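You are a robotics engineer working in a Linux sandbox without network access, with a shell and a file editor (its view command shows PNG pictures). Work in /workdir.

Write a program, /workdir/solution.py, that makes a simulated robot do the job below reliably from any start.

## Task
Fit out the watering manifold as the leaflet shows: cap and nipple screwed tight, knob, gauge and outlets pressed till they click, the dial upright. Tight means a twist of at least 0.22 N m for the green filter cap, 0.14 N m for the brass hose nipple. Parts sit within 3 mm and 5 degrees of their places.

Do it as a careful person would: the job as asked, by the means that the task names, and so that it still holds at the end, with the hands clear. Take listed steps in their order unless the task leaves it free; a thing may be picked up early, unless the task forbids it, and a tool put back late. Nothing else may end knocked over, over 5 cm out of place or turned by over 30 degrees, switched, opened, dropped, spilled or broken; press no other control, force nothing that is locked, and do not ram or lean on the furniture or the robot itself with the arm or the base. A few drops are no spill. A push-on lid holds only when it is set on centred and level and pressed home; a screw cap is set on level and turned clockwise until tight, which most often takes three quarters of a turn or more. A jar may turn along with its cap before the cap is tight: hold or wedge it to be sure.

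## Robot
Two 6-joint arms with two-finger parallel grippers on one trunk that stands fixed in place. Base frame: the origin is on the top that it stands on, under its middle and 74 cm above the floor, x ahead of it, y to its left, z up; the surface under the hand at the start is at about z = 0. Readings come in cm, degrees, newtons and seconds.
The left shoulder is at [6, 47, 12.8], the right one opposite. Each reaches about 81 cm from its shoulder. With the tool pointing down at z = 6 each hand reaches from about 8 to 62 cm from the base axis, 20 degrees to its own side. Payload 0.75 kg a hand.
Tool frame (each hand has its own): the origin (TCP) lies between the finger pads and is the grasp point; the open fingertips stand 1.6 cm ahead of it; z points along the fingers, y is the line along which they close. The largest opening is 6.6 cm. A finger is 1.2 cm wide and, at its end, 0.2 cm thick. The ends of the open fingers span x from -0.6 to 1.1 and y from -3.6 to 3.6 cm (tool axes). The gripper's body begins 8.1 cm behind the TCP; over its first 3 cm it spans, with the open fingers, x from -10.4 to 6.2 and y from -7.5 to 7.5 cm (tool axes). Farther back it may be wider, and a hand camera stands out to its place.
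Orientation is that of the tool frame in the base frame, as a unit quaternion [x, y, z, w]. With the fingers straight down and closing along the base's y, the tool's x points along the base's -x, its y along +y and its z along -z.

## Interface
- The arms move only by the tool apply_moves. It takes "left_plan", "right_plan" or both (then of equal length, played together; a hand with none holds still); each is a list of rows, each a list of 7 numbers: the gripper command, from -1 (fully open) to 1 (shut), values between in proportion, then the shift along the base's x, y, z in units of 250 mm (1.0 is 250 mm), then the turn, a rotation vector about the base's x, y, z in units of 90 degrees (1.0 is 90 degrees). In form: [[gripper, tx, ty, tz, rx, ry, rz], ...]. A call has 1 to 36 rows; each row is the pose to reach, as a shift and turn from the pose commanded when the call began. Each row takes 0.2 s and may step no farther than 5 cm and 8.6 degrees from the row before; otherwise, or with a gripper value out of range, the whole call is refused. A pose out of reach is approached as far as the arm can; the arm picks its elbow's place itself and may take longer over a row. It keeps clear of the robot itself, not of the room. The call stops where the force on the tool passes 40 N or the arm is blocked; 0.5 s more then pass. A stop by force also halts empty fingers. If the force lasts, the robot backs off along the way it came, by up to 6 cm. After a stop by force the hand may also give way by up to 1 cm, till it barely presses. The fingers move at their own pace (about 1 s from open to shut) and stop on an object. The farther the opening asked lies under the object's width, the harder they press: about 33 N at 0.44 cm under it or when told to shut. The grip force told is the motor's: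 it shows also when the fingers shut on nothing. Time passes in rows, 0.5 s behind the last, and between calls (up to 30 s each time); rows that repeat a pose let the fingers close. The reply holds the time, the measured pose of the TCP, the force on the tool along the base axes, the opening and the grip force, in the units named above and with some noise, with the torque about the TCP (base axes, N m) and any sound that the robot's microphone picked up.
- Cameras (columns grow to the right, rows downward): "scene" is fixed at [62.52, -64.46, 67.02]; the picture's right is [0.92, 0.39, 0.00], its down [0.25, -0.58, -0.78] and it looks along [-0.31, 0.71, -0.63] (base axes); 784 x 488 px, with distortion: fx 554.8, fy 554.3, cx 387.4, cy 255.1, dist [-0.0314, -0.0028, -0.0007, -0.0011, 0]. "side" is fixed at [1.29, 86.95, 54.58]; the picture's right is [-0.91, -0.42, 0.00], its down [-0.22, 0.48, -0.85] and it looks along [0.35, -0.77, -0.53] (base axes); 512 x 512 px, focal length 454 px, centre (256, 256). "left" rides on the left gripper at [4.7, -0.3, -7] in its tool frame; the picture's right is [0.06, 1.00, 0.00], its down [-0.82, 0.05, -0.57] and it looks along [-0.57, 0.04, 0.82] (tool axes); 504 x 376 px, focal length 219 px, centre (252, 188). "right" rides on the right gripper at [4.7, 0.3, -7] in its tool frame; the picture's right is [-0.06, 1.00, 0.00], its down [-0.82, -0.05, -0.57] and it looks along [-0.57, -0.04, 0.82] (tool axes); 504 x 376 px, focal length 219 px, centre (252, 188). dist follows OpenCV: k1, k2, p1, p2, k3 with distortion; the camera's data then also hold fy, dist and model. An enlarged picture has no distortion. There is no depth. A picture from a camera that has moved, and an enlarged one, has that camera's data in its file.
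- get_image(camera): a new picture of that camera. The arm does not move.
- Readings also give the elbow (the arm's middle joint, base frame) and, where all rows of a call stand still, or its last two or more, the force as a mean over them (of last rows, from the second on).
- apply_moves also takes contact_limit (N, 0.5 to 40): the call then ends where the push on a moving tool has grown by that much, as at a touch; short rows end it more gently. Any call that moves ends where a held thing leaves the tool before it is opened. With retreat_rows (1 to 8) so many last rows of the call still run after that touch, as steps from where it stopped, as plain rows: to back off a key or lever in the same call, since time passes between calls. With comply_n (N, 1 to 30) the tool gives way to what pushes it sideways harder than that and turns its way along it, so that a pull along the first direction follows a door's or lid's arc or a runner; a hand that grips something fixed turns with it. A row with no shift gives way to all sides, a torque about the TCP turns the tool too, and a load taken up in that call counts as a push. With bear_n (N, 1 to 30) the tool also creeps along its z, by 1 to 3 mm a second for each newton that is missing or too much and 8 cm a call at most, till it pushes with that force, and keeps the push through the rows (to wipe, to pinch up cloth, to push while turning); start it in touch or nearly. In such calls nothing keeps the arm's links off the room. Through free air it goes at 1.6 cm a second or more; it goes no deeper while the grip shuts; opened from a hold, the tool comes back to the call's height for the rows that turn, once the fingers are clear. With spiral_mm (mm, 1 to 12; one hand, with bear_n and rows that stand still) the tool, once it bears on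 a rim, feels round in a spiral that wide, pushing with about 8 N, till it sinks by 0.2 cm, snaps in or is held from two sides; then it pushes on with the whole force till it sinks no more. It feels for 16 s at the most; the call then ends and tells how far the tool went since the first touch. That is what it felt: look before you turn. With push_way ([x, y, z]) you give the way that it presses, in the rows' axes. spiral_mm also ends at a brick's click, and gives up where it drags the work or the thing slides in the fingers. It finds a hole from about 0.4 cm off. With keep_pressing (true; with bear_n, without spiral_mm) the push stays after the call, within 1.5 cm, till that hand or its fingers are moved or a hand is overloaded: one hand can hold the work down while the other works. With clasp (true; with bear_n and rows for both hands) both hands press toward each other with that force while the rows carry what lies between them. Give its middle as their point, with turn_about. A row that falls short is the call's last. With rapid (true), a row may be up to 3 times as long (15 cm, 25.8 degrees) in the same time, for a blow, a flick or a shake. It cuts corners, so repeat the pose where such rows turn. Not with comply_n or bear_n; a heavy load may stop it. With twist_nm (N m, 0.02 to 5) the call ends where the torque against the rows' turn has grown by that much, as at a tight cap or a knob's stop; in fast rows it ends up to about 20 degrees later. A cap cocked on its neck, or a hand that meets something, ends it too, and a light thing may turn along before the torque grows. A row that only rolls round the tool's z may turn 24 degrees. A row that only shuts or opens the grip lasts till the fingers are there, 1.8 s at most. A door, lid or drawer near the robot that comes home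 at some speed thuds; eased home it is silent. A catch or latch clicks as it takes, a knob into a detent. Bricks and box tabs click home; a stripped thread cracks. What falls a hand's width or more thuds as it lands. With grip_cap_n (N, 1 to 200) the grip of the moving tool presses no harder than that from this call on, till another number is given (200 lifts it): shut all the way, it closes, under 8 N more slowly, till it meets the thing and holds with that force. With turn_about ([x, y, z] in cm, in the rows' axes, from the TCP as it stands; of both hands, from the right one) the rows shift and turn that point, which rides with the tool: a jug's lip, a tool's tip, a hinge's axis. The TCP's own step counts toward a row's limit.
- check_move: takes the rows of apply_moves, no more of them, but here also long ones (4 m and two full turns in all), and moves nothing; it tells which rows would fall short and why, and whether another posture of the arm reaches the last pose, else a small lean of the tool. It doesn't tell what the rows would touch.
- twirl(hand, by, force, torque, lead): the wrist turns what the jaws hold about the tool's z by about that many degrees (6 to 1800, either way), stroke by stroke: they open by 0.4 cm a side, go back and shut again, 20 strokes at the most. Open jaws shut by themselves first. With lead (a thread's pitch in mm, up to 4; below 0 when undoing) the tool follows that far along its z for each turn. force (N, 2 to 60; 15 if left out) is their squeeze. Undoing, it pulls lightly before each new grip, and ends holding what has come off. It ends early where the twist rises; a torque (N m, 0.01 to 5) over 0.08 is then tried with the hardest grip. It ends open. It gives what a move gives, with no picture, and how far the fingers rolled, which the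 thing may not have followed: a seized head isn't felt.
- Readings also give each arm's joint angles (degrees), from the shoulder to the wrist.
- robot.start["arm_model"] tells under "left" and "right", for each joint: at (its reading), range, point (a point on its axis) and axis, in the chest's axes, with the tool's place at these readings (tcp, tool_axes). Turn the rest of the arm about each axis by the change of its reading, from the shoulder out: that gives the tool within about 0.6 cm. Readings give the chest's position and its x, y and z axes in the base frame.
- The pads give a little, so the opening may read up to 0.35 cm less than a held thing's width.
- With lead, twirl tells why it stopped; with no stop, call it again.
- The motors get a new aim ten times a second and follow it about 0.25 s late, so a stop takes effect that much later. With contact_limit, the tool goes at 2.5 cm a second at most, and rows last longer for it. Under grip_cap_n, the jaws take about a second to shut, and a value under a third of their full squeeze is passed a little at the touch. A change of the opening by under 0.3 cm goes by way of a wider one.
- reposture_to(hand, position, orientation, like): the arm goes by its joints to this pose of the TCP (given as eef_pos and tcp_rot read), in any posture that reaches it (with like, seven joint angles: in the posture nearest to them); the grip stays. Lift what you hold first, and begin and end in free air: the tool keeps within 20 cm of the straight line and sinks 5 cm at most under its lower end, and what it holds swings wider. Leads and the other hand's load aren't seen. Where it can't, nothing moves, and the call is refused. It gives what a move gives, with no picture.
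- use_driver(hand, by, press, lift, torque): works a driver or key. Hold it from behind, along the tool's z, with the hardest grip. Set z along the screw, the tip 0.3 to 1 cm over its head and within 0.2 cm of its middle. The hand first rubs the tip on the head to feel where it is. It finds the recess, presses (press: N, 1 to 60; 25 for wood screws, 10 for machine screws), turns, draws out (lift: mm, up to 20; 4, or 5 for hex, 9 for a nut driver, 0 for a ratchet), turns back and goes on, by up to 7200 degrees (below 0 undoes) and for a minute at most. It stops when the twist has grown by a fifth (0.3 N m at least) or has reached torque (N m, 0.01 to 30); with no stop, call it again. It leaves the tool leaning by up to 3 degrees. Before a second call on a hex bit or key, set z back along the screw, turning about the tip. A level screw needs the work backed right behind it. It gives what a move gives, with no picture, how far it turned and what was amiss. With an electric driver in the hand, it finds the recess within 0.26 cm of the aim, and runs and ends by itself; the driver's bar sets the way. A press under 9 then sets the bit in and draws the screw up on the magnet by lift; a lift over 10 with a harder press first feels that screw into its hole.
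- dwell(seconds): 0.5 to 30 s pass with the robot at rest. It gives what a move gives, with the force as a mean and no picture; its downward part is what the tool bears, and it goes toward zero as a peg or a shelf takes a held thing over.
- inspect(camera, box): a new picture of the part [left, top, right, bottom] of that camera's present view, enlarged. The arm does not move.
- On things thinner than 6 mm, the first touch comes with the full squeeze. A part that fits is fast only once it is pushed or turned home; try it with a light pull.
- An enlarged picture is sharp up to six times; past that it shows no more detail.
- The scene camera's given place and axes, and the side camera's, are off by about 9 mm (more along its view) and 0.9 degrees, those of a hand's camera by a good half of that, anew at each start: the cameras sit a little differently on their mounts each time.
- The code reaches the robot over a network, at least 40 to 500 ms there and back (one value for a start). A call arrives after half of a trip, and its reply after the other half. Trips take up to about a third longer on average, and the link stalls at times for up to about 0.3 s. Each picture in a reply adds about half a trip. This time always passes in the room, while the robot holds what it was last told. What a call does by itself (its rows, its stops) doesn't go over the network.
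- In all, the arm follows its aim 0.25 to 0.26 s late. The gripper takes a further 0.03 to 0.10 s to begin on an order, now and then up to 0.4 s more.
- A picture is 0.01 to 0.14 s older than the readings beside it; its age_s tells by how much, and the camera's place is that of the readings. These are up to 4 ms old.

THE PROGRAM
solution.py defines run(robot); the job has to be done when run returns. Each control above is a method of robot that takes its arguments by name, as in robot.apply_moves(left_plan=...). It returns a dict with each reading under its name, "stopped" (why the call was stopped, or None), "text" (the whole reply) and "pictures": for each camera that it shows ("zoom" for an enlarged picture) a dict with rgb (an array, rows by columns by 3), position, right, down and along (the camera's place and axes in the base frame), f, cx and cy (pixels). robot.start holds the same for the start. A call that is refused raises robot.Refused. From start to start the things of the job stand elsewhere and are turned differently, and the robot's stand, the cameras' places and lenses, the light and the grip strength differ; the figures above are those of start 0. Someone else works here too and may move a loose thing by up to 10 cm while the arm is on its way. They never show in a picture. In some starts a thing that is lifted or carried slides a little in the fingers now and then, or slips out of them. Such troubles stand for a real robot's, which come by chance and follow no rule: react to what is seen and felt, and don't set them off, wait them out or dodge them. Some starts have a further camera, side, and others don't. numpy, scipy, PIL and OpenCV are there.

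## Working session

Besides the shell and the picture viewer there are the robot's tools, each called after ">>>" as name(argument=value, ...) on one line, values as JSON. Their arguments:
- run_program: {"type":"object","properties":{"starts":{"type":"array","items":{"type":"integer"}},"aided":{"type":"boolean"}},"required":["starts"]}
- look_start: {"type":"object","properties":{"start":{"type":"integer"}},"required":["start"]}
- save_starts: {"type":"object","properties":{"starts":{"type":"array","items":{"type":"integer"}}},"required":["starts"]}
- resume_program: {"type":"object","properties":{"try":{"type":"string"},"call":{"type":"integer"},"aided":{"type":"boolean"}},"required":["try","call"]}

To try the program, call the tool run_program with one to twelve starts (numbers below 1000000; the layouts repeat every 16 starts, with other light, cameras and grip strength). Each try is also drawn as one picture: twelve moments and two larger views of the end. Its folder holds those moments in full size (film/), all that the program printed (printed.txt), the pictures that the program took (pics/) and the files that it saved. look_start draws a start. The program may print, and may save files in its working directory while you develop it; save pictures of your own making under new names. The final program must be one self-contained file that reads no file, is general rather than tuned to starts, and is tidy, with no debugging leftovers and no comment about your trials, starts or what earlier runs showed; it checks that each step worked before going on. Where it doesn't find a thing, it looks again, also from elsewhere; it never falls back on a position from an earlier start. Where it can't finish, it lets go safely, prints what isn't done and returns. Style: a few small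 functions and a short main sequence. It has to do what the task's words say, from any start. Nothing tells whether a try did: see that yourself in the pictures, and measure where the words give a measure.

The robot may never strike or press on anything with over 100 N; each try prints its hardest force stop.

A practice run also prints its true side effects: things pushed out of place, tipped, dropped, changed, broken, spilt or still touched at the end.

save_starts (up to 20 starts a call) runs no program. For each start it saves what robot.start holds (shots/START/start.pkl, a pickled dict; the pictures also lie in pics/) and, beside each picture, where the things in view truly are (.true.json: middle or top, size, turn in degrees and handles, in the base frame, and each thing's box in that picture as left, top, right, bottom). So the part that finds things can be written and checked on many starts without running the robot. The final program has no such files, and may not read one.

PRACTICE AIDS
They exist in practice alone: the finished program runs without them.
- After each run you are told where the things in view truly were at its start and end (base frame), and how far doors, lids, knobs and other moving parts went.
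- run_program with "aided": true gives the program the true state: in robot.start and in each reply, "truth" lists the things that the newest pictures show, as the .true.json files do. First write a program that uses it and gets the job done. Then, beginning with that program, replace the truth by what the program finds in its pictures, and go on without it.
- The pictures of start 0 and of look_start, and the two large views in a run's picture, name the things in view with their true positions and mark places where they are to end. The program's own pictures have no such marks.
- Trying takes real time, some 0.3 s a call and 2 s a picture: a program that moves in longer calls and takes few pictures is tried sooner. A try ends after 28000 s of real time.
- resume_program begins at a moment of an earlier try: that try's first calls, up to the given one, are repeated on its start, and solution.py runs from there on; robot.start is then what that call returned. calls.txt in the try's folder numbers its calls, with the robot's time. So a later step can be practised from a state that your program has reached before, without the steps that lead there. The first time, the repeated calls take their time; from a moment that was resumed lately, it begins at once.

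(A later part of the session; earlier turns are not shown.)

```bash
cd /workdir/dev; wc -l src/*; cat build.sh; cat src/a_head.py src/b_vision.py
```

```text
  111 src/a_head.py
  253 src/b_vision.py
  168 src/c_arm.py
   67 src/d_calib.py
  104 src/f_room.py
  123 src/g_plan.py
  143 src/h_survey.py
  192 src/i_bench.py
  290 src/j_work.py
 1451 total
#!/bin/bash
# usage: build.sh [extra files...]  -> /workdir/solution.py with logging ; build.sh final -> clean
cd /workdir/dev
cat src/*.py | grep -v '#dev$' > lib.py
if [ "$1" == final ]; then cp lib.py ../solution.py; else cat src/*.py "$@" | sed -E 's/^( *)(say\(.*\))  #dev$/\1_safe(lambda: \2)/' | cat - devlog.py > ../solution.py; fi
python3 -m py_compile ../solution.py lib.py && wc -l ../solution.py
"""Fit out the watering manifold, guided by the two hand cameras.

The manifold serves as a calibration target for both arms. Each part is then found by colour, measured by
fitting its outline, gripped, measured again in the fingers, brought over its socket and seated.
Lengths are in cm, angles in radians, poses are 4 x 4 matrices in the base frame.
"""
from collections import Counter
from functools import lru_cache
from itertools import combinations, product
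from operator import itemgetter

import cv2
import numpy as np
from numpy import radians
from numpy.linalg import inv, norm
from scipy.optimize import least_squares
from scipy.spatial.transform import Rotation

# ---------------------------------------------------------------- what the things look like

# Half sections (radius, height) of the parts, from the foot up.
STEM = [(0, 0), (.33, 0), (.38, .12), (.38, 1.2)]
PROFILES = {
    'ring': [(1.84, .08), (1.9, 0), (2.36, 0), (2.42, .08), (2.42, .38), (2.36, .48), (1.9, .48), (1.84, .38), (1.84, .08)],
    'screen': [(.95, 0), (1.12, 0), (1.22, .11), (1.22, 5.69), (1.12, 5.8), (.95, 5.8), (.95, 0)],
    'cap': [(0, 3.6), (1.86, 3.6), (1.86, 0), (2.36, 0), (2.36, 3.73), (2.21, 4), (0, 4)],
    'nipple': [(0, 1.6), (1.05, 1.6), (1.05, 0), (1.45, 0), (1.45, 1.7), (1.17, 1.92), (.62, 1.92), (.62, 3.3), (.76, 3.4),
               (.58, 4.2), (.45, 4.2), (.45, 2.5)],
    'knob': STEM + [(.92, 1.2), (.92, 1.73), (1.51, 1.73), (1.51, 3.03), (1.3, 3.3), (0, 3.3)],
    'gauge': STEM + [(.6, 1.2), (.6, 2.18), (2, 2.18), (2, 3.77), (1.91, 3.9), (1.81, 3.9), (0, 3.9)],
    'plug': STEM + [(.8, 1.2), (.8, 2.89), (.7, 3), (0, 3)],
    'dripper': STEM + [(.95, 1.2), (.95, 2.81), (.81, 3.02), (.22, 3.02), (.22, 3.6), (.31, 3.6), (.2, 4.1), (0, 4.1)],
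    'mister': STEM + [(.8, 1.2), (.8, 1.96), (.62, 2.19), (.62, 4.85), (.8, 4.97), (.8, 6.34), (.72, 6.45), (.43, 6.45),
                      (.43, 6.85), (.28, 7.1), (0, 7.1)],
}

# The manifold's frame: origin on the table under the plate's middle, y toward the nipple.
PLATE_X, PLATE_Y, PLATE_TOP = 5.45, 19.4, .8
PIPE_Z, SOCKET_TOP = 2.62, 5.4
NIPPLE_Y, KNOB_Y, FILTER_Y, GAUGE_Y = 17.15, 12.15, 6.36, .36
OUTLET_X, OUTLET_YS = 3.0, (-4.24, -8.44, -12.64, -16.84)
MOUTH = [(1, SOCKET_TOP), (.54, SOCKET_TOP), (.405, SOCKET_TOP - .11), (.405, SOCKET_TOP - 1.2)]
FILTER = [(2.39, PLATE_TOP), (2.39, 5.05), (1.61, 5.05), (1.61, 6.93), (1.29, 6.93), (1.29, 4), (0, 4)]
INLET = [(1.46, PLATE_TOP), (1.46, 4.6), (.85, 4.6), (.85, 5.8), (.58, 5.8), (.58, 4), (0, 4)]
VALVE = [(1.46, PLATE_TOP), (1.46, 4.59), (1, 4.59)] + MOUTH
RISER = [(.7, PIPE_Z), (1, 4.7)] + MOUTH
RISERS = [(x, y) for x in (-OUTLET_X, OUTLET_X) for y in OUTLET_YS] + [(0, GAUGE_Y)]
UPRIGHTS = [(FILTER, (0, FILTER_Y)), (INLET, (0, NIPPLE_Y)), (VALVE, (0, KNOB_Y))] + [(RISER, at) for at in RISERS]
PIPES = [((x, -18), (x, -2.44), .97) for x in (-OUTLET_X, OUTLET_X)] + [
    ((0, -3.65), (0, NIPPLE_Y), 1.06), ((-OUTLET_X, -3.65), (OUTLET_X, -3.65), 1)]
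BLOCK_TOP = 1.8
LEAFLET_HALF, LEAFLET_DEPTH, LEAFLET_TOP, LEAFLET_TO_WALL = 21, 15.3, 26.5, 19.5

# The leaflet's steps: a part, where its foot ends up in the manifold's frame, and the height of the socket's mouth.
FILTER_STEPS = [('ring', (0, FILTER_Y, 5.2), 6.93), ('screen', (0, FILTER_Y, 3), 6.93), ('cap', (0, FILTER_Y, 5.7), 6.93)]
OUTLETS = {'plug': [(1, 1), (-1, 2)], 'dripper': [(-1, 0), (-1, 1), (-1, 3)], 'mister': [(1, 0), (1, 2), (1, 3)]}
STEPS = FILTER_STEPS + [
    ('nipple', (0, NIPPLE_Y, 4.6), 5.8), ('knob', (0, KNOB_Y, 4.2), SOCKET_TOP), ('gauge', (0, GAUGE_Y, 4.2), SOCKET_TOP)
] + [(kind, (side * OUTLET_X, OUTLET_YS[row], 4.2), SOCKET_TOP) for kind in OUTLETS for side, row in OUTLETS[kind]]
TIGHT = {'cap': .22, 'nipple': .14}  # N m
LAID_IN = ('ring', 'screen')

X, Y, Z = np.eye(3)


class Trouble(Exception):
    """A step did not work out; the message says which."""


# ---------------------------------------------------------------- geometry

def unit(v):
    return v / np.maximum(norm(v, axis=-1, keepdims=True), 1e-12)


def turn(vector):
    return cv2.Rodrigues(np.array(vector, float))[0]


def turn_vector(matrix):
    return cv2.Rodrigues(np.ascontiguousarray(matrix))[0].ravel()


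def pose(axes=np.eye(3), place=(0, 0, 0)):
    result = np.eye(4)
    result[:3, :3], result[:3, 3] = axes, place
    return result


def put(frame, points):
    return np.asarray(points, float) @ frame[:3, :3].T + frame[:3, 3]


def shifted(frame, shift):
    return pose(frame[:3, :3], frame[:3, 3] + shift)


def nudged(frame, step):
    """The frame turned about its origin by step[:3] and shifted by step[3:]."""
    return pose(turn(step[:3]) @ frame[:3, :3], frame[:3, 3] + step[3:])


def step_between(start, end):
    return np.r_[turn_vector(end[:3, :3] @ start[:3, :3].T), end[:3, 3] - start[:3, 3]]


def tool_axes(yaw, lean):
    """Fingers down, then leaning by `lean` toward the heading `yaw`; a positive lean lowers the camera."""
    return turn(yaw * Z) @ turn((np.pi - lean) * Y)


# ---------------------------------------------------------------- fitting outlines to pictures

class Shape:
    """A thing made of turned solids (profile, origin, axis) and straight edges (start, end)."""

    def __init__(self, solids, lines=(), spacing=.15):
        bands, creases, flanks = [], [], []
        for profile, origin, axis in solids:
            profile = np.array(profile, float)
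            u = unit(np.cross(axis, [.3, .5, .1]))
            v = np.cross(axis, u)
            runs = np.diff(profile, axis=0)
            normals = unit(runs[:, ::-1] * [1, -1])
            for i, run in enumerate(runs):
                count = int(np.ceil(norm(run) / spacing)) * (normals[i, 0] > .2)
                flanks += [(len(bands), (k + .5) / count, side) for k in range(count) for side in (1, -1)]
                bands.append([*origin, *axis, *u, *v, *profile[i], *profile[i + 1], *normals[i]])
            for i in np.nonzero(profile[:, 0])[0]:
                (radius, height), normal = profile[i], unit(normals[max(i - 1, 0):i + 1].sum(0))
                angles = np.linspace(0, 2 * np.pi, max(12, int(2 * np.pi * radius / spacing)), endpoint=False)
                out = np.outer(np.cos(angles), u) + np.outer(np.sin(angles), v)
                creases.append(np.c_[origin + height * axis + radius * out, np.cross(axis, out),
                                     normal[0] * out + normal[1] * axis])
        for start, end in np.array(lines, float):
            points = np.linspace(start, end, int(norm(end - start) / spacing / 2) + 4)[1:-1]
            creases.append(np.c_[points, np.tile(np.r_[unit(end - start), Z], (len(points), 1))])
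        self.bands = np.reshape(bands, (-1, 18))
        self.flanks = np.reshape(flanks, (-1, 3))
        self.creases = np.vstack(creases)
        self.spacing, self.size = spacing, norm(self.creases[:, :3].std(0))
        middle, length = self.creases[:, :3].mean(0), np.ptp(self.creases[:, :3], axis=0) * (Y if len(lines) else Z)
        self.ends = np.array([middle - length / 2, middle + length / 2])

    def hides(self, eye, points):
        """Whether the shape lies between the eye and each point."""
        rays, axes, start = points - eye, self.bands[:, 3:6], eye - self.bands[:, :3]
        r0, z0, r1, z1, nr, nz = self.bands[:, 12:].T
        sz, dz = (start * axes).sum(1), rays @ axes.T
        ss, sd, dd = (start ** 2).sum(1) - sz ** 2, rays @ start.T - dz * sz, (rays ** 2).sum(1)[:, None] - dz ** 2
        k, m = nr * r0 + nz * (z0 - sz), -nz * dz
        a, b, c = nr ** 2 * dd - m * m, nr ** 2 * sd - k * m, nr ** 2 * ss - k * k
        hidden = np.zeros(len(points), bool)
        with np.errstate(all='ignore'):
            root = np.sqrt(np.where(abs(nr) < 1e-3, 0, b * b - a * c))
            for t in ((root - b) / a, (-root - b) / a):
                r, z = np.sqrt(ss + 2 * t * sd + t * t * dd) - r0, sz + t * dz - z0
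                along = (r * (r1 - r0) + z * (z1 - z0)) / ((r1 - r0) ** 2 + (z1 - z0) ** 2)
                hidden |= ((t > 0) & (t < 1) & (along >= 0) & (along <= 1) & (abs(nr * r + nz * z) < 5e-3)).any(1)
        return hidden

    def outline(self, eye):
        """Rows of point, tangent and surface normal along all creases and all silhouettes seen from the eye."""
        band = self.bands[self.flanks[:, 0].astype(int)]
        origin, axis, u, v = np.split(band[:, :12], 4, axis=1)
        r0, z0, r1, z1, nr, nz = np.split(band[:, 12:], 6, axis=1)
        x, y, z = (((eye - origin) * e).sum(1, keepdims=True) for e in (u, v, axis))
        cosine = (nr * r0 + nz * (z0 - z)) / (nr * np.hypot(x, y) + 1e-9)
        angle = np.arctan2(y, x) + self.flanks[:, 2:] * np.arccos(np.clip(cosine, -1, 1))
        out = np.cos(angle) * u + np.sin(angle) * v
        run = (z1 - z0) * axis + (r1 - r0) * out
        rows = np.c_[origin + z0 * axis + r0 * out + self.flanks[:, 1:2] * run, unit(run), nr * out + nz * axis]
        return np.vstack([self.creases, rows[abs(cosine[:, 0]) < 1]])

    def edges(self, picture, frame):
        """The outline points that the picture can show (in the shape's frame) and their normals in the picture."""
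        eye = picture.camera[:3, 3]
        rows = self.outline(put(inv(frame), eye))
        rows = rows[picture.shows(put(frame, rows[:, :3]))]
        for shape, place in [(self, frame)] + picture.blockers:
            rows = rows[~shape.hides(put(inv(place), eye), put(inv(place) @ frame, rows[:, :3] + .015 * rows[:, 6:]))]
        here, next_to = (picture.project(put(frame, rows[:, :3] + k * rows[:, 3:6]))[0] for k in (0, .01))
        return rows[:, :3], unit(next_to - here)[:, ::-1] * [1, -1]


def manifold_shape():
    solids = [(profile, np.r_[at, 0], Z) for profile, at in UPRIGHTS]
    for start, end, radius in PIPES:
        run = np.r_[np.subtract(end, start), 0]
        solids.append(([(0, 0), (radius, 0), (radius, norm(run)), (0, norm(run))], np.r_[start, PIPE_Z], unit(run)))
    corners = [(x * PLATE_X, y * PLATE_Y, PLATE_TOP) for x, y in ((-1, -1), (1, -1), (1, 1), (-1, 1))]
    return Shape(solids, [(corners[i - 1], corners[i]) for i in range(4)], .25)


MANIFOLD = manifold_shape()
LEAFLET_CORNERS = [(0, -LEAFLET_HALF, .2), (0, LEAFLET_HALF, .2), (LEAFLET_DEPTH, LEAFLET_HALF, LEAFLET_TOP),
                   (LEAFLET_DEPTH, -LEAFLET_HALF, LEAFLET_TOP)]
LEAFLET = Shape([], [(LEAFLET_CORNERS[i - 1], LEAFLET_CORNERS[i]) for i in range(4)], .5)
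SHAPES = {kind: Shape([(profile, np.zeros(3), Z)], spacing=.12) for kind, profile in PROFILES.items()}


def sample(image, pixels):
    return cv2.remap(image, pixels.astype(np.float32), None, cv2.INTER_LINEAR, borderMode=cv2.BORDER_REPLICATE)


class Picture:
    """A hand camera's picture, placed by the arm's calibration. `blockers` are known (shape, frame) in its view."""

    def __init__(self, data, arm):
        self.rgb, self.focal, self.centre = data['rgb'], data['f'], np.array([data['cx'], data['cy']])
        self.tone = cv2.GaussianBlur(np.log(self.rgb.astype(np.float32) + 20), (0, 0), .7)
        self.arm, self.width, self.blockers = arm, arm.width, []
        self.joints = arm.solve(camera_pose(data) @ inv(arm.design_mount))
        self.place()

    def place(self):
        self.tool = self.arm.forward(self.joints + self.arm.offsets)
        self.camera = self.tool @ self.arm.mount
        self.covered = np.zeros(self.rgb.shape[:2], np.uint8)
        for finger in both_fingers(FINGER_HULL, self.width):
            self.cover(put(self.tool, finger))

    def cover(self, points):
        cv2.fillConvexPoly(self.covered, cv2.convexHull(np.int32(self.project(points)[0])), 1)
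        self.edge_maps.cache_clear()

    def project(self, points):
        local = (points - self.camera[:3, 3]) @ self.camera[:3, :3]
        depth = np.maximum(local[..., 2], .5)
        return local[..., :2] / depth[..., None] * self.focal + self.centre, depth

    def shows(self, points):
        pixels, depth = self.project(points)
        last = np.array(self.covered.shape[::-1]) - 4
        column, row = np.moveaxis(np.clip(pixels, 0, last).astype(int), -1, 0)
        return (depth > 1) & (pixels > 3).all(-1) & (pixels < last).all(-1) & (self.covered[row, column] == 0)

    def nearest_edges(self, pixels, normals, reach):
        """For each pixel the offset along its normal to the likeliest edge, and that edge's strength (0 to 1)."""
        steps = np.arange(-np.ceil(reach) - 2, np.ceil(reach) + 2.1)
        line = pixels[:, None] + steps[:, None] * normals[:, None]
        tone = sum(sample(self.tone, line + k * normals[:, None, ::-1] * [1, -1]) for k in (-1.5, 0, 1.5)) / 3
        slope = norm(tone[:, 2:] - tone[:, :-2], axis=2) / 2
        before, here, after = slope[:, :-2], slope[:, 1:-1], slope[:, 2:]
        peak = (here > before) & (here >= after) & (here > .02)
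        offset = steps[2:-2] + peak * (before - after) / np.minimum(2 * (before - 2 * here + after), -1e-9)
        strength = peak * np.minimum(here / .15, 1)
        best = np.arange(len(pixels)), (strength * np.exp(-(offset / reach) ** 2)).argmax(1)
        return offset[best], strength[best]

    @lru_cache(14)
    def edge_maps(self, blur):
        """How much of an edge there is at each pixel, for eight directions of its normal."""
        tone = cv2.GaussianBlur(self.tone, (0, 0), blur)
        dx, dy = cv2.Sobel(tone, -1, 1, 0) * blur / 8, cv2.Sobel(tone, -1, 0, 1) * blur / 8
        xx, xy, yy = (dx * dx).sum(2), (dx * dy).sum(2), (dy * dy).sum(2)
        angles = np.arange(8, dtype=np.float32)[:, None, None] * np.pi / 4
        slopes = np.sqrt(abs(xx + yy + (xx - yy) * np.cos(angles) + 2 * xy * np.sin(angles)) / 2)
        return np.clip(slopes - np.roll(slopes, 4, axis=0), 0, .07) * (self.covered == 0)

    def edge_scores(self, points, normals, motions, grain):
        """How well an outline lies on edges after each of some motions, give or take `grain` cm."""
        blur = max(1, grain * self.focal / np.median(self.project(points)[1]))
        maps = self.edge_maps(1.4 ** round(np.log(blur) / np.log(1.4)))
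        views = np.float32(np.diag([self.focal, self.focal, 1]) @ inv(self.camera)[:3] @ motions)
        bins, scores = np.round(np.arctan2(normals[:, 1], normals[:, 0]) / np.pi * 8).astype(int) % 8, []
        for some in np.array_split(views, len(views) // 500 + 1):
            x, y, depth = np.moveaxis(some @ np.float32(np.c_[points, np.ones(len(points))].T), 1, 0)
            column, row = (np.clip(v / depth + np.float32(c + .5), 0, last - 1).astype(np.int32)
                           for v, c, last in zip((x, y), self.centre, maps.shape[:0:-1]))
            scores.append(maps[bins, row, column].sum(1))
        return np.concatenate(scores)


def camera_pose(data):
    u, _, vt = np.linalg.svd(np.array([data['right'], data['down'], data['along']]).T)
    return pose(u @ vt, data['position'])


def search(shape, frame, pictures, spans, count, axes, grains):
    """Unlike frames within +-spans (about and along `axes`) at which the outline lies well on edges, best first.

    The search goes from coarse to fine through `grains` (cm).
    """
    outlines = [(picture, *shape.edges(picture, frame)) for picture in pictures]
    every = max(1, sum(len(points) for _, points, _ in outlines) // 240)
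    outlines = [(picture, put(frame, points[::every]), normals[::every])
                for picture, points, normals in outlines if len(points) > 20]
    if not outlines:
        return []
    pivot = np.vstack([points for _, points, _ in outlines]).mean(0)
    ends = (np.c_[put(frame, shape.ends), np.ones(2)]).T
    random, spans = np.random.default_rng(count), np.array(spans, float)
    steps = random.uniform(-1, 1, (count, 6)) * spans
    for grain, keep in zip(grains, np.linspace(50, 10, len(grains)).astype(int)):
        motions = np.tile(np.eye(4), (len(steps), 1, 1))
        motions[:, :3, :3] = Rotation.from_rotvec(steps[:, :3] @ axes.T).as_matrix()
        motions[:, :3, 3] = pivot + steps[:, 3:] @ axes.T - motions[:, :3, :3] @ pivot
        scores = sum(picture.edge_scores(*outline, motions, grain) for picture, *outline in outlines)
        order, places, best = np.argsort(-scores)[:800], (motions @ ends)[:, :3], []
        places = np.hstack([np.diag([1, 1, .2]) @ picture.camera[:3, :3].T @ places for picture in pictures[:2]])
        while len(order) and len(best) < keep:
            best.append(order[0])
            order = order[norm(places[order] - places[order[0]], axis=1).max(1) > 1.5 * grain]
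        jitter = np.minimum(spans / 2, np.repeat([grain / shape.size, grain], 3))
        around = np.repeat(steps[best], 2000 // keep, 0)
        steps = np.vstack([steps[best], np.clip(around + random.normal(size=around.shape) * jitter, -1.5 * spans, 1.5 * spans)])
    return list(motions[best] @ frame)


def fit(shape, frame, pictures, reaches, doubt, axes=np.eye(3)):
    """Pull the shape's outline onto the pictures' edges, searching ever nearer (`reaches`, cm).

    `doubt` holds how far the given frame may be off about and along `axes`. Returns the frame, the share
    of the outline that lies on edges, and the information matrix of the fit.
    """
    root = np.kron(np.eye(2), axes) / doubt
    first, stiffness = frame, root @ root.T
    share, information = 0., np.zeros((6, 6))
    for reach in reaches:
        matches = []
        for picture in pictures:
            points, normals = shape.edges(picture, frame)
            if len(points) > 10:
                pixels, depth = picture.project(put(frame, points))
                scale = picture.focal / np.median(depth)
                near = np.clip(reach * scale, 1.5, 25)
                offset, strength = picture.nearest_edges(pixels, normals, near)
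                matches.append((picture, points, normals, pixels + offset[:, None] * normals, strength, near / 3, scale))
        if not matches:
            return first, 0., information
        for _ in range(3):
            information, pull, on_edge = np.zeros((6, 6)), np.zeros(6), []
            for picture, points, normals, goals, strength, spread, scale in matches:
                world = put(frame, points)
                pixels, depth = picture.project(world)
                miss = ((goals - pixels) * normals).sum(1)
                slope = np.c_[normals * picture.focal, -(normals * (pixels - picture.centre)).sum(1)] / depth[:, None]
                slope = slope @ picture.camera[:3, :3].T
                slope = np.c_[np.cross(world - frame[:3, 3], slope), slope]
                weight = strength / (spread + miss ** 2 / spread) ** 2 / 10
                information += slope.T @ (slope * weight[:, None])
                pull += slope.T @ (weight * miss)
                on_edge.append((abs(miss) < max(.8, .04 * scale)) & (strength > 0))
            frame = nudged(frame, np.linalg.solve(information + stiffness, pull + stiffness @ step_between(frame, first)))
            share = np.concatenate(on_edge).mean()
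    return frame, share, information


def locate(shape, frame, pictures, spans, count=3000, axes=np.eye(3)):
    """Search for a shape within +-spans of a frame and fit it; returns what `fit` returns."""
    doubt = np.maximum(spans, 1e-3)
    starts = search(shape, frame, pictures, spans, count, axes, shape.spacing * np.array([1.5, 1.1, .8, .6, .4, .3]))
    reaches = shape.spacing * np.array([1.2, .8, .4])
    return max((fit(shape, start, pictures, reaches, doubt, axes) for start in [frame] + starts[:4]), key=itemgetter(1))


def polish(shape, frame, pictures, spans, axes=np.eye(3)):
    """Like `locate`, but finely and close by: this tells apart edges that lie side by side."""
    starts = search(shape, frame, pictures, spans, 8000, axes, shape.spacing * np.array([.4, .3, .2, .15]))
    reaches = shape.spacing * np.array([.5, .3])
    return max((fit(shape, start, pictures, reaches, spans, axes) for start in [frame] + starts[:3]), key=itemgetter(1))
```

```bash
cd /workdir/dev; cat src/c_arm.py src/d_calib.py
```

```text
# ---------------------------------------------------------------- the arms

# A finger in the tool frame, y counted from its inner face: its outline seen from the side, and its edges
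# as the hand camera sees them.
PAD = np.array([(-2.44, 0, -5), (-.11, 0, 1.61), (.89, 0, 1.61), (1.84, 0, -3.2)])
FINGER_EDGES = np.array([[(.89, .15, 1.61), (1.4, 1.31, -.97)], [(.89, 0, 1.61), (-.11, 0, 1.61)],
                         [(-.11, 0, 1.61), (-1.28, .32, -1.7)]])
FINGER_HULL = np.array([(-.15, -.03, 1.66), (.93, -.03, 1.66), (.93, .25, 1.66), (2.05, 2.7, -3.6), (-2.6, .6, -5.2),
                        (-2.6, 4, -5.2), (1.5, 4.5, -5)])


def both_fingers(points, width):
    return [(points + [0, width / 2, 0]) * [1, side, 1] for side in (1, -1)]


class Arm:
    """One arm: its kinematics, its calibration and its moves. Poses given to it and by it are true ones."""

    def __init__(self, link, name):
        self.link, self.name, self.side = link, name, 1 if name == 'left' else -1
        model = link.reading['arm_model'][name]
        shoulder, elbow, wrist = np.array(model['point'])[[1, 3, 5]]
        self.shoulder = shoulder + [0, 0, link.reading['chest position'][2]]
        self.lengths = norm(elbow - shoulder), norm(wrist - elbow), norm(model['tcp'] - wrist)
        self.limits = radians(np.array(model['range'])[[0, 1, 3, 4, 5, 6]])
        self.limits[1:3] += (self.solve(self.read_pose())[1:3] - radians(model['at'])[[1, 3]])[:, None]
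        self.limits[[3, 4], 0], self.limits[3, 1] = radians([-100, 18]), radians(100)
        self.design_mount = self.mount = inv(self.read_pose()) @ camera_pose(link.reading['pictures'][name])
        self.offsets = np.zeros(6)
        self.opening = 6.6

    def forward(self, joints):
        waist, shoulder, elbow, twist, bend, roll = joints
        upper = turn(waist * Z) @ turn(shoulder * Y)
        fore = upper @ turn(elbow * Y)
        hand = fore @ turn(twist * Z) @ turn(bend * Y) @ turn(roll * Z)
        return pose(hand, self.shoulder + np.c_[upper[:, 2], fore[:, 2], hand[:, 2]] @ self.lengths)

    def solve(self, tool):
        """The joint angles for a tool pose; the arm is stretched out where it does not reach."""
        upper, fore, hand = self.lengths
        x, y, z = tool[:3, 3] - hand * tool[:3, 2] - self.shoulder
        elbow = np.arccos(np.clip((x * x + y * y + z * z - upper ** 2 - fore ** 2) / (2 * upper * fore), -1, 1))
        shoulder = np.arctan2(np.hypot(x, y), z) - np.arctan2(fore * np.sin(elbow), upper + fore * np.cos(elbow))
        waist = np.arctan2(y, x)
        wrist = (turn(waist * Z) @ turn((shoulder + elbow) * Y)).T @ tool[:3, :3]
        return np.array([waist, shoulder, elbow, np.arctan2(wrist[1, 2], wrist[0, 2]),
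                         np.arccos(np.clip(wrist[2, 2], -1, 1)), np.arctan2(wrist[2, 1], -wrist[2, 0])])

    def slack(self, tool):
        """How far the pose keeps the joints from their ends and from a straight elbow; negative beyond them."""
        joints = self.solve(tool)
        return min(joints[2] - radians(20), *(joints - self.limits[:, 0]), *(self.limits[:, 1] - radians(4) - joints),
                   joints[5] - self.limits[5, 0] - radians(4))

    def read_pose(self):
        reading = self.link.reading
        return pose(Rotation.from_quat(reading[self.name + '_tcp_rot']).as_matrix(), reading[self.name + '_eef_pos'])

    @property
    def tool(self):
        return self.forward(self.solve(self.read_pose()) + self.offsets)

    @property
    def width(self):
        return self.link.reading[self.name + '_width']

    def play(self, steps, tool='apply_moves', **options):
        """Run rows given as turns and shifts from the pose last commanded."""
        rows = [[float(v) for v in (1 - self.opening / 3.3, *step[3:] / 25, *step[:3] / radians(90))] for step in steps]
        return self.link.call(tool, **{self.name + '_plan': rows}, **options)

    def follow(self, tools, **options):
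        """Pass through tool poses, one a row."""
        for k in range(0, len(tools), 36):
            start = self.read_pose()
            steps = [step_between(start, self.forward(self.solve(tool) - self.offsets)) for tool in tools[k:k + 36]]
            reply = self.play(steps, **options)
            if reply.get('stopped'):
                break
        return reply

    def glide(self, goal, pace=2., **options):
        """Go straight to a tool pose, `pace` cm a row."""
        start = self.tool
        step = step_between(start, goal)
        count = int(np.ceil(max(norm(step[3:]) / pace, norm(step[:3]) / radians(7), .5)))
        return self.follow([nudged(start, step * (k + 1) / count) for k in range(count)], **options)

    def ease(self, goal, point, gain=1):
        """Back off and ease in to where `point` (tool frame) is at the goal pose.

        The joints stick, but they come to rest alike when they arrive alike, and then go on straight down.
        """
        tool = self.tool
        miss = np.r_[step_between(tool, goal)[:3], put(goal, point) - put(tool, point)] * gain
        back = np.r_[radians(3) * unit((tool[:3, 3] - self.shoulder) * [1, 1, 0]), 2.5 * Z]
        count = int(max(norm((miss + back)[3:]) / 3, norm((miss + back)[:3]) / radians(6))) + 1
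        steps = [*np.linspace(0, miss + back, count + 1)[1:], *(miss + k * back for k in (1, .6, .25, .08, 0))]
        self.demand(self.play([step - np.r_[0, 0, 0, np.cross(step[:3], tool[:3, :3] @ point)] for step in steps]))

    def settle(self, goal, point, across=.08):
        """Ease in again and again till `point` is where it would be at the goal pose."""
        for gain in (1, 1, .7, .7, .7):
            miss = put(goal, point) - put(self.tool, point)
            if norm(miss[:2]) < across and abs(miss[2]) < .25:
                break
            self.ease(goal, point, gain)

    def sink(self, depth, pace=.5, **options):
        """Go straight down from the pose last commanded; up for a negative depth."""
        count = int(abs(depth) / pace) + 1
        return self.play([np.r_[0, 0, 0, -depth * Z] * (k + 1) / count for k in range(count)], **options)

    def bear(self, force, rows=6, **options):
        return self.play([np.zeros(6)] * rows, bear_n=force, push_way=[0, 0, -1], **options)

    def demand(self, reply):
        if reply['stopped']:
            raise Trouble(f'the {self.name} arm was stopped: {reply["stopped"]}')

    def grip(self, opening, **options):
        self.opening = float(np.clip(opening, 0, 6.6))
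        return self.play([np.zeros(6)], **options)

    def look(self, point=None, span=0):
        """A picture: the whole view, or enlarged to about `span` cm around a point."""
        if point is None:
            return Picture(self.link.call('get_image', camera=self.name)['pictures'][self.name], self)
        lens = self.link.lenses[self.name]
        size = np.array(lens['rgb'].shape[1::-1])
        x, y, depth = put(inv(self.tool @ self.mount), point)
        half = size / 2 / np.clip(size[1] * depth / lens['f'] / span, 1.2, 6)
        middle = np.clip(np.array([x, y]) / depth * lens['f'] + [lens['cx'], lens['cy']], half, size - half)
        box = [int(v) for v in (*middle - half, *middle + half)]
        return Picture(self.link.call('inspect', camera=self.name, box=box)['pictures']['zoom'], self)


class Link:
    """The robot, with its latest readings and the number of clicks that it has heard."""

    def __init__(self, robot):
        self.robot, self.reading, self.lenses = robot, robot.start, robot.start['pictures']
        self.clicks = 0

    def call(self, name, **arguments):
        try:
            reply = getattr(self.robot, name)(**arguments)
        except self.robot.Refused as refusal:
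            raise Trouble(f'{name} was refused: {refusal}')
        if 'left_eef_pos' in reply:
            self.reading = reply
        self.clicks += any(sound in str(reply.get('heard')) for sound in ('snap', 'click'))
        return reply


def joint_path(arm, tools, pace=1.):
    """Rows that lead through the tool poses with the joints moving evenly, easing off at the end."""
    corners = [arm.solve(tool) for tool in tools]
    joints = np.vstack([np.linspace(a, b, 12, endpoint=False) for a, b in zip(corners, corners[1:])] + corners[-1:])
    poses = [arm.forward(q) for q in joints]
    steps = np.array([step_between(a, b) for a, b in zip(poses, poses[1:])])
    rows = np.maximum(norm(steps[:, 3:], axis=1) / 4.2, norm(steps[:, :3], axis=1) / radians(7.8))
    rows = np.r_[0, np.cumsum(rows)] / pace
    marks = np.r_[np.linspace(0, max(rows[-1] - .6, 0), int(rows[-1] + .4) + 1)[1:], max(rows[-1] - .15, 0), rows[-1]]
    return [arm.forward([np.interp(mark, rows, column) for column in joints.T]) for mark in marks]


# ---------------------------------------------------------------- calibration

class Calibration:
    """The manifold's pose, the arms' joint offsets and the cameras' mounts, from all sightings so far."""

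    DOUBT = np.r_[np.tile(np.r_[radians([1.5, .7, .7, 4, 4, 4]), radians([.6] * 3), [.6] * 3], 2), 1, 50, 50, .02]

    def __init__(self, arms):
        self.arms, self.values = arms, np.zeros(28)
        self.sightings, self.fingers = {}, []
        self.guess = self.manifold = None

    def adopt(self, values):
        for arm, own in zip(self.arms, values[:24].reshape(2, 12)):
            arm.offsets, arm.mount = own[:6], nudged(arm.design_mount, own[6:])
        if self.guess is not None:
            self.manifold = nudged(self.guess, np.r_[0, 0, values[24:]])

    def miss(self, picture):
        """How far a sighting is from what the calibration predicts, in units of its own uncertainty."""
        arm, (seen, anchor, weight, _) = picture.arm, self.sightings[picture]
        camera = arm.forward(picture.joints + arm.offsets) @ arm.mount
        return weight @ step_between(camera @ seen @ anchor, self.manifold @ anchor)

    def misfit(self, values):
        self.adopt(values)
        misses = [self.miss(picture) for picture in self.sightings]
        misses += [weight @ step_between(arm.mount @ seen, np.eye(4)) for arm, seen, weight in self.fingers]
        return np.concatenate([values / self.DOUBT] + [miss / (1 + miss @ miss / 40) ** .35 for miss in misses])

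    def update(self):
        self.values = least_squares(self.misfit, self.values, x_scale=np.minimum(self.DOUBT, 1), max_nfev=8, ftol=1e-3).x
        self.adopt(self.values)

    @staticmethod
    def weight(information, transfer, noise):
        spread = transfer @ inv(information + 1e-3 * np.eye(6)) @ transfer.T + np.diag(np.repeat(noise, 3) ** 2)
        return np.linalg.cholesky(inv(spread)).T

    def note_manifold(self, picture, frame, spans, count=3000):
        """Search a picture for the manifold around a frame, and keep the best sighting of that picture."""
        picture.place()
        frame, share, information = locate(MANIFOLD, frame, [picture], spans, count)
        points, transfer = MANIFOLD.edges(picture, frame)[0], np.eye(6)
        if len(points) > 500 and share > self.sightings.get(picture, [.45])[-1]:
            if self.guess is None:
                self.guess = pose(turn(np.arctan2(frame[1, 0], frame[0, 0]) * Z), frame[:3, 3] * [1, 1, 0])
            transfer[3:, :3] = np.cross(frame[:3, :3] @ points.mean(0), np.eye(3))
            weight = self.weight(information, transfer, (radians(.12), .03))
            self.sightings[picture] = inv(picture.camera) @ frame, pose(place=points.mean(0)), weight, share
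            self.update()

    def note_fingers(self, picture):
        """Take in where a picture shows the fingertips."""
        shape = Shape([], np.vstack(both_fingers(FINGER_EDGES, picture.width)), .05)
        picture.covered[:] = 0
        frame, share, information = locate(shape, picture.tool, [picture], (.005, .005, .005, 1, 1, 1), 10000)
        if share > .6:
            weight = self.weight(information, np.kron(np.eye(2), picture.tool[:3, :3].T), (radians(.2), .015))
            self.fingers.append((picture.arm, inv(picture.camera) @ frame, weight))
            self.update()
        return share

    def agreeing(self, arm):
        return [picture for picture in self.sightings if picture.arm is arm and norm(self.miss(picture)) < 4.5]
```

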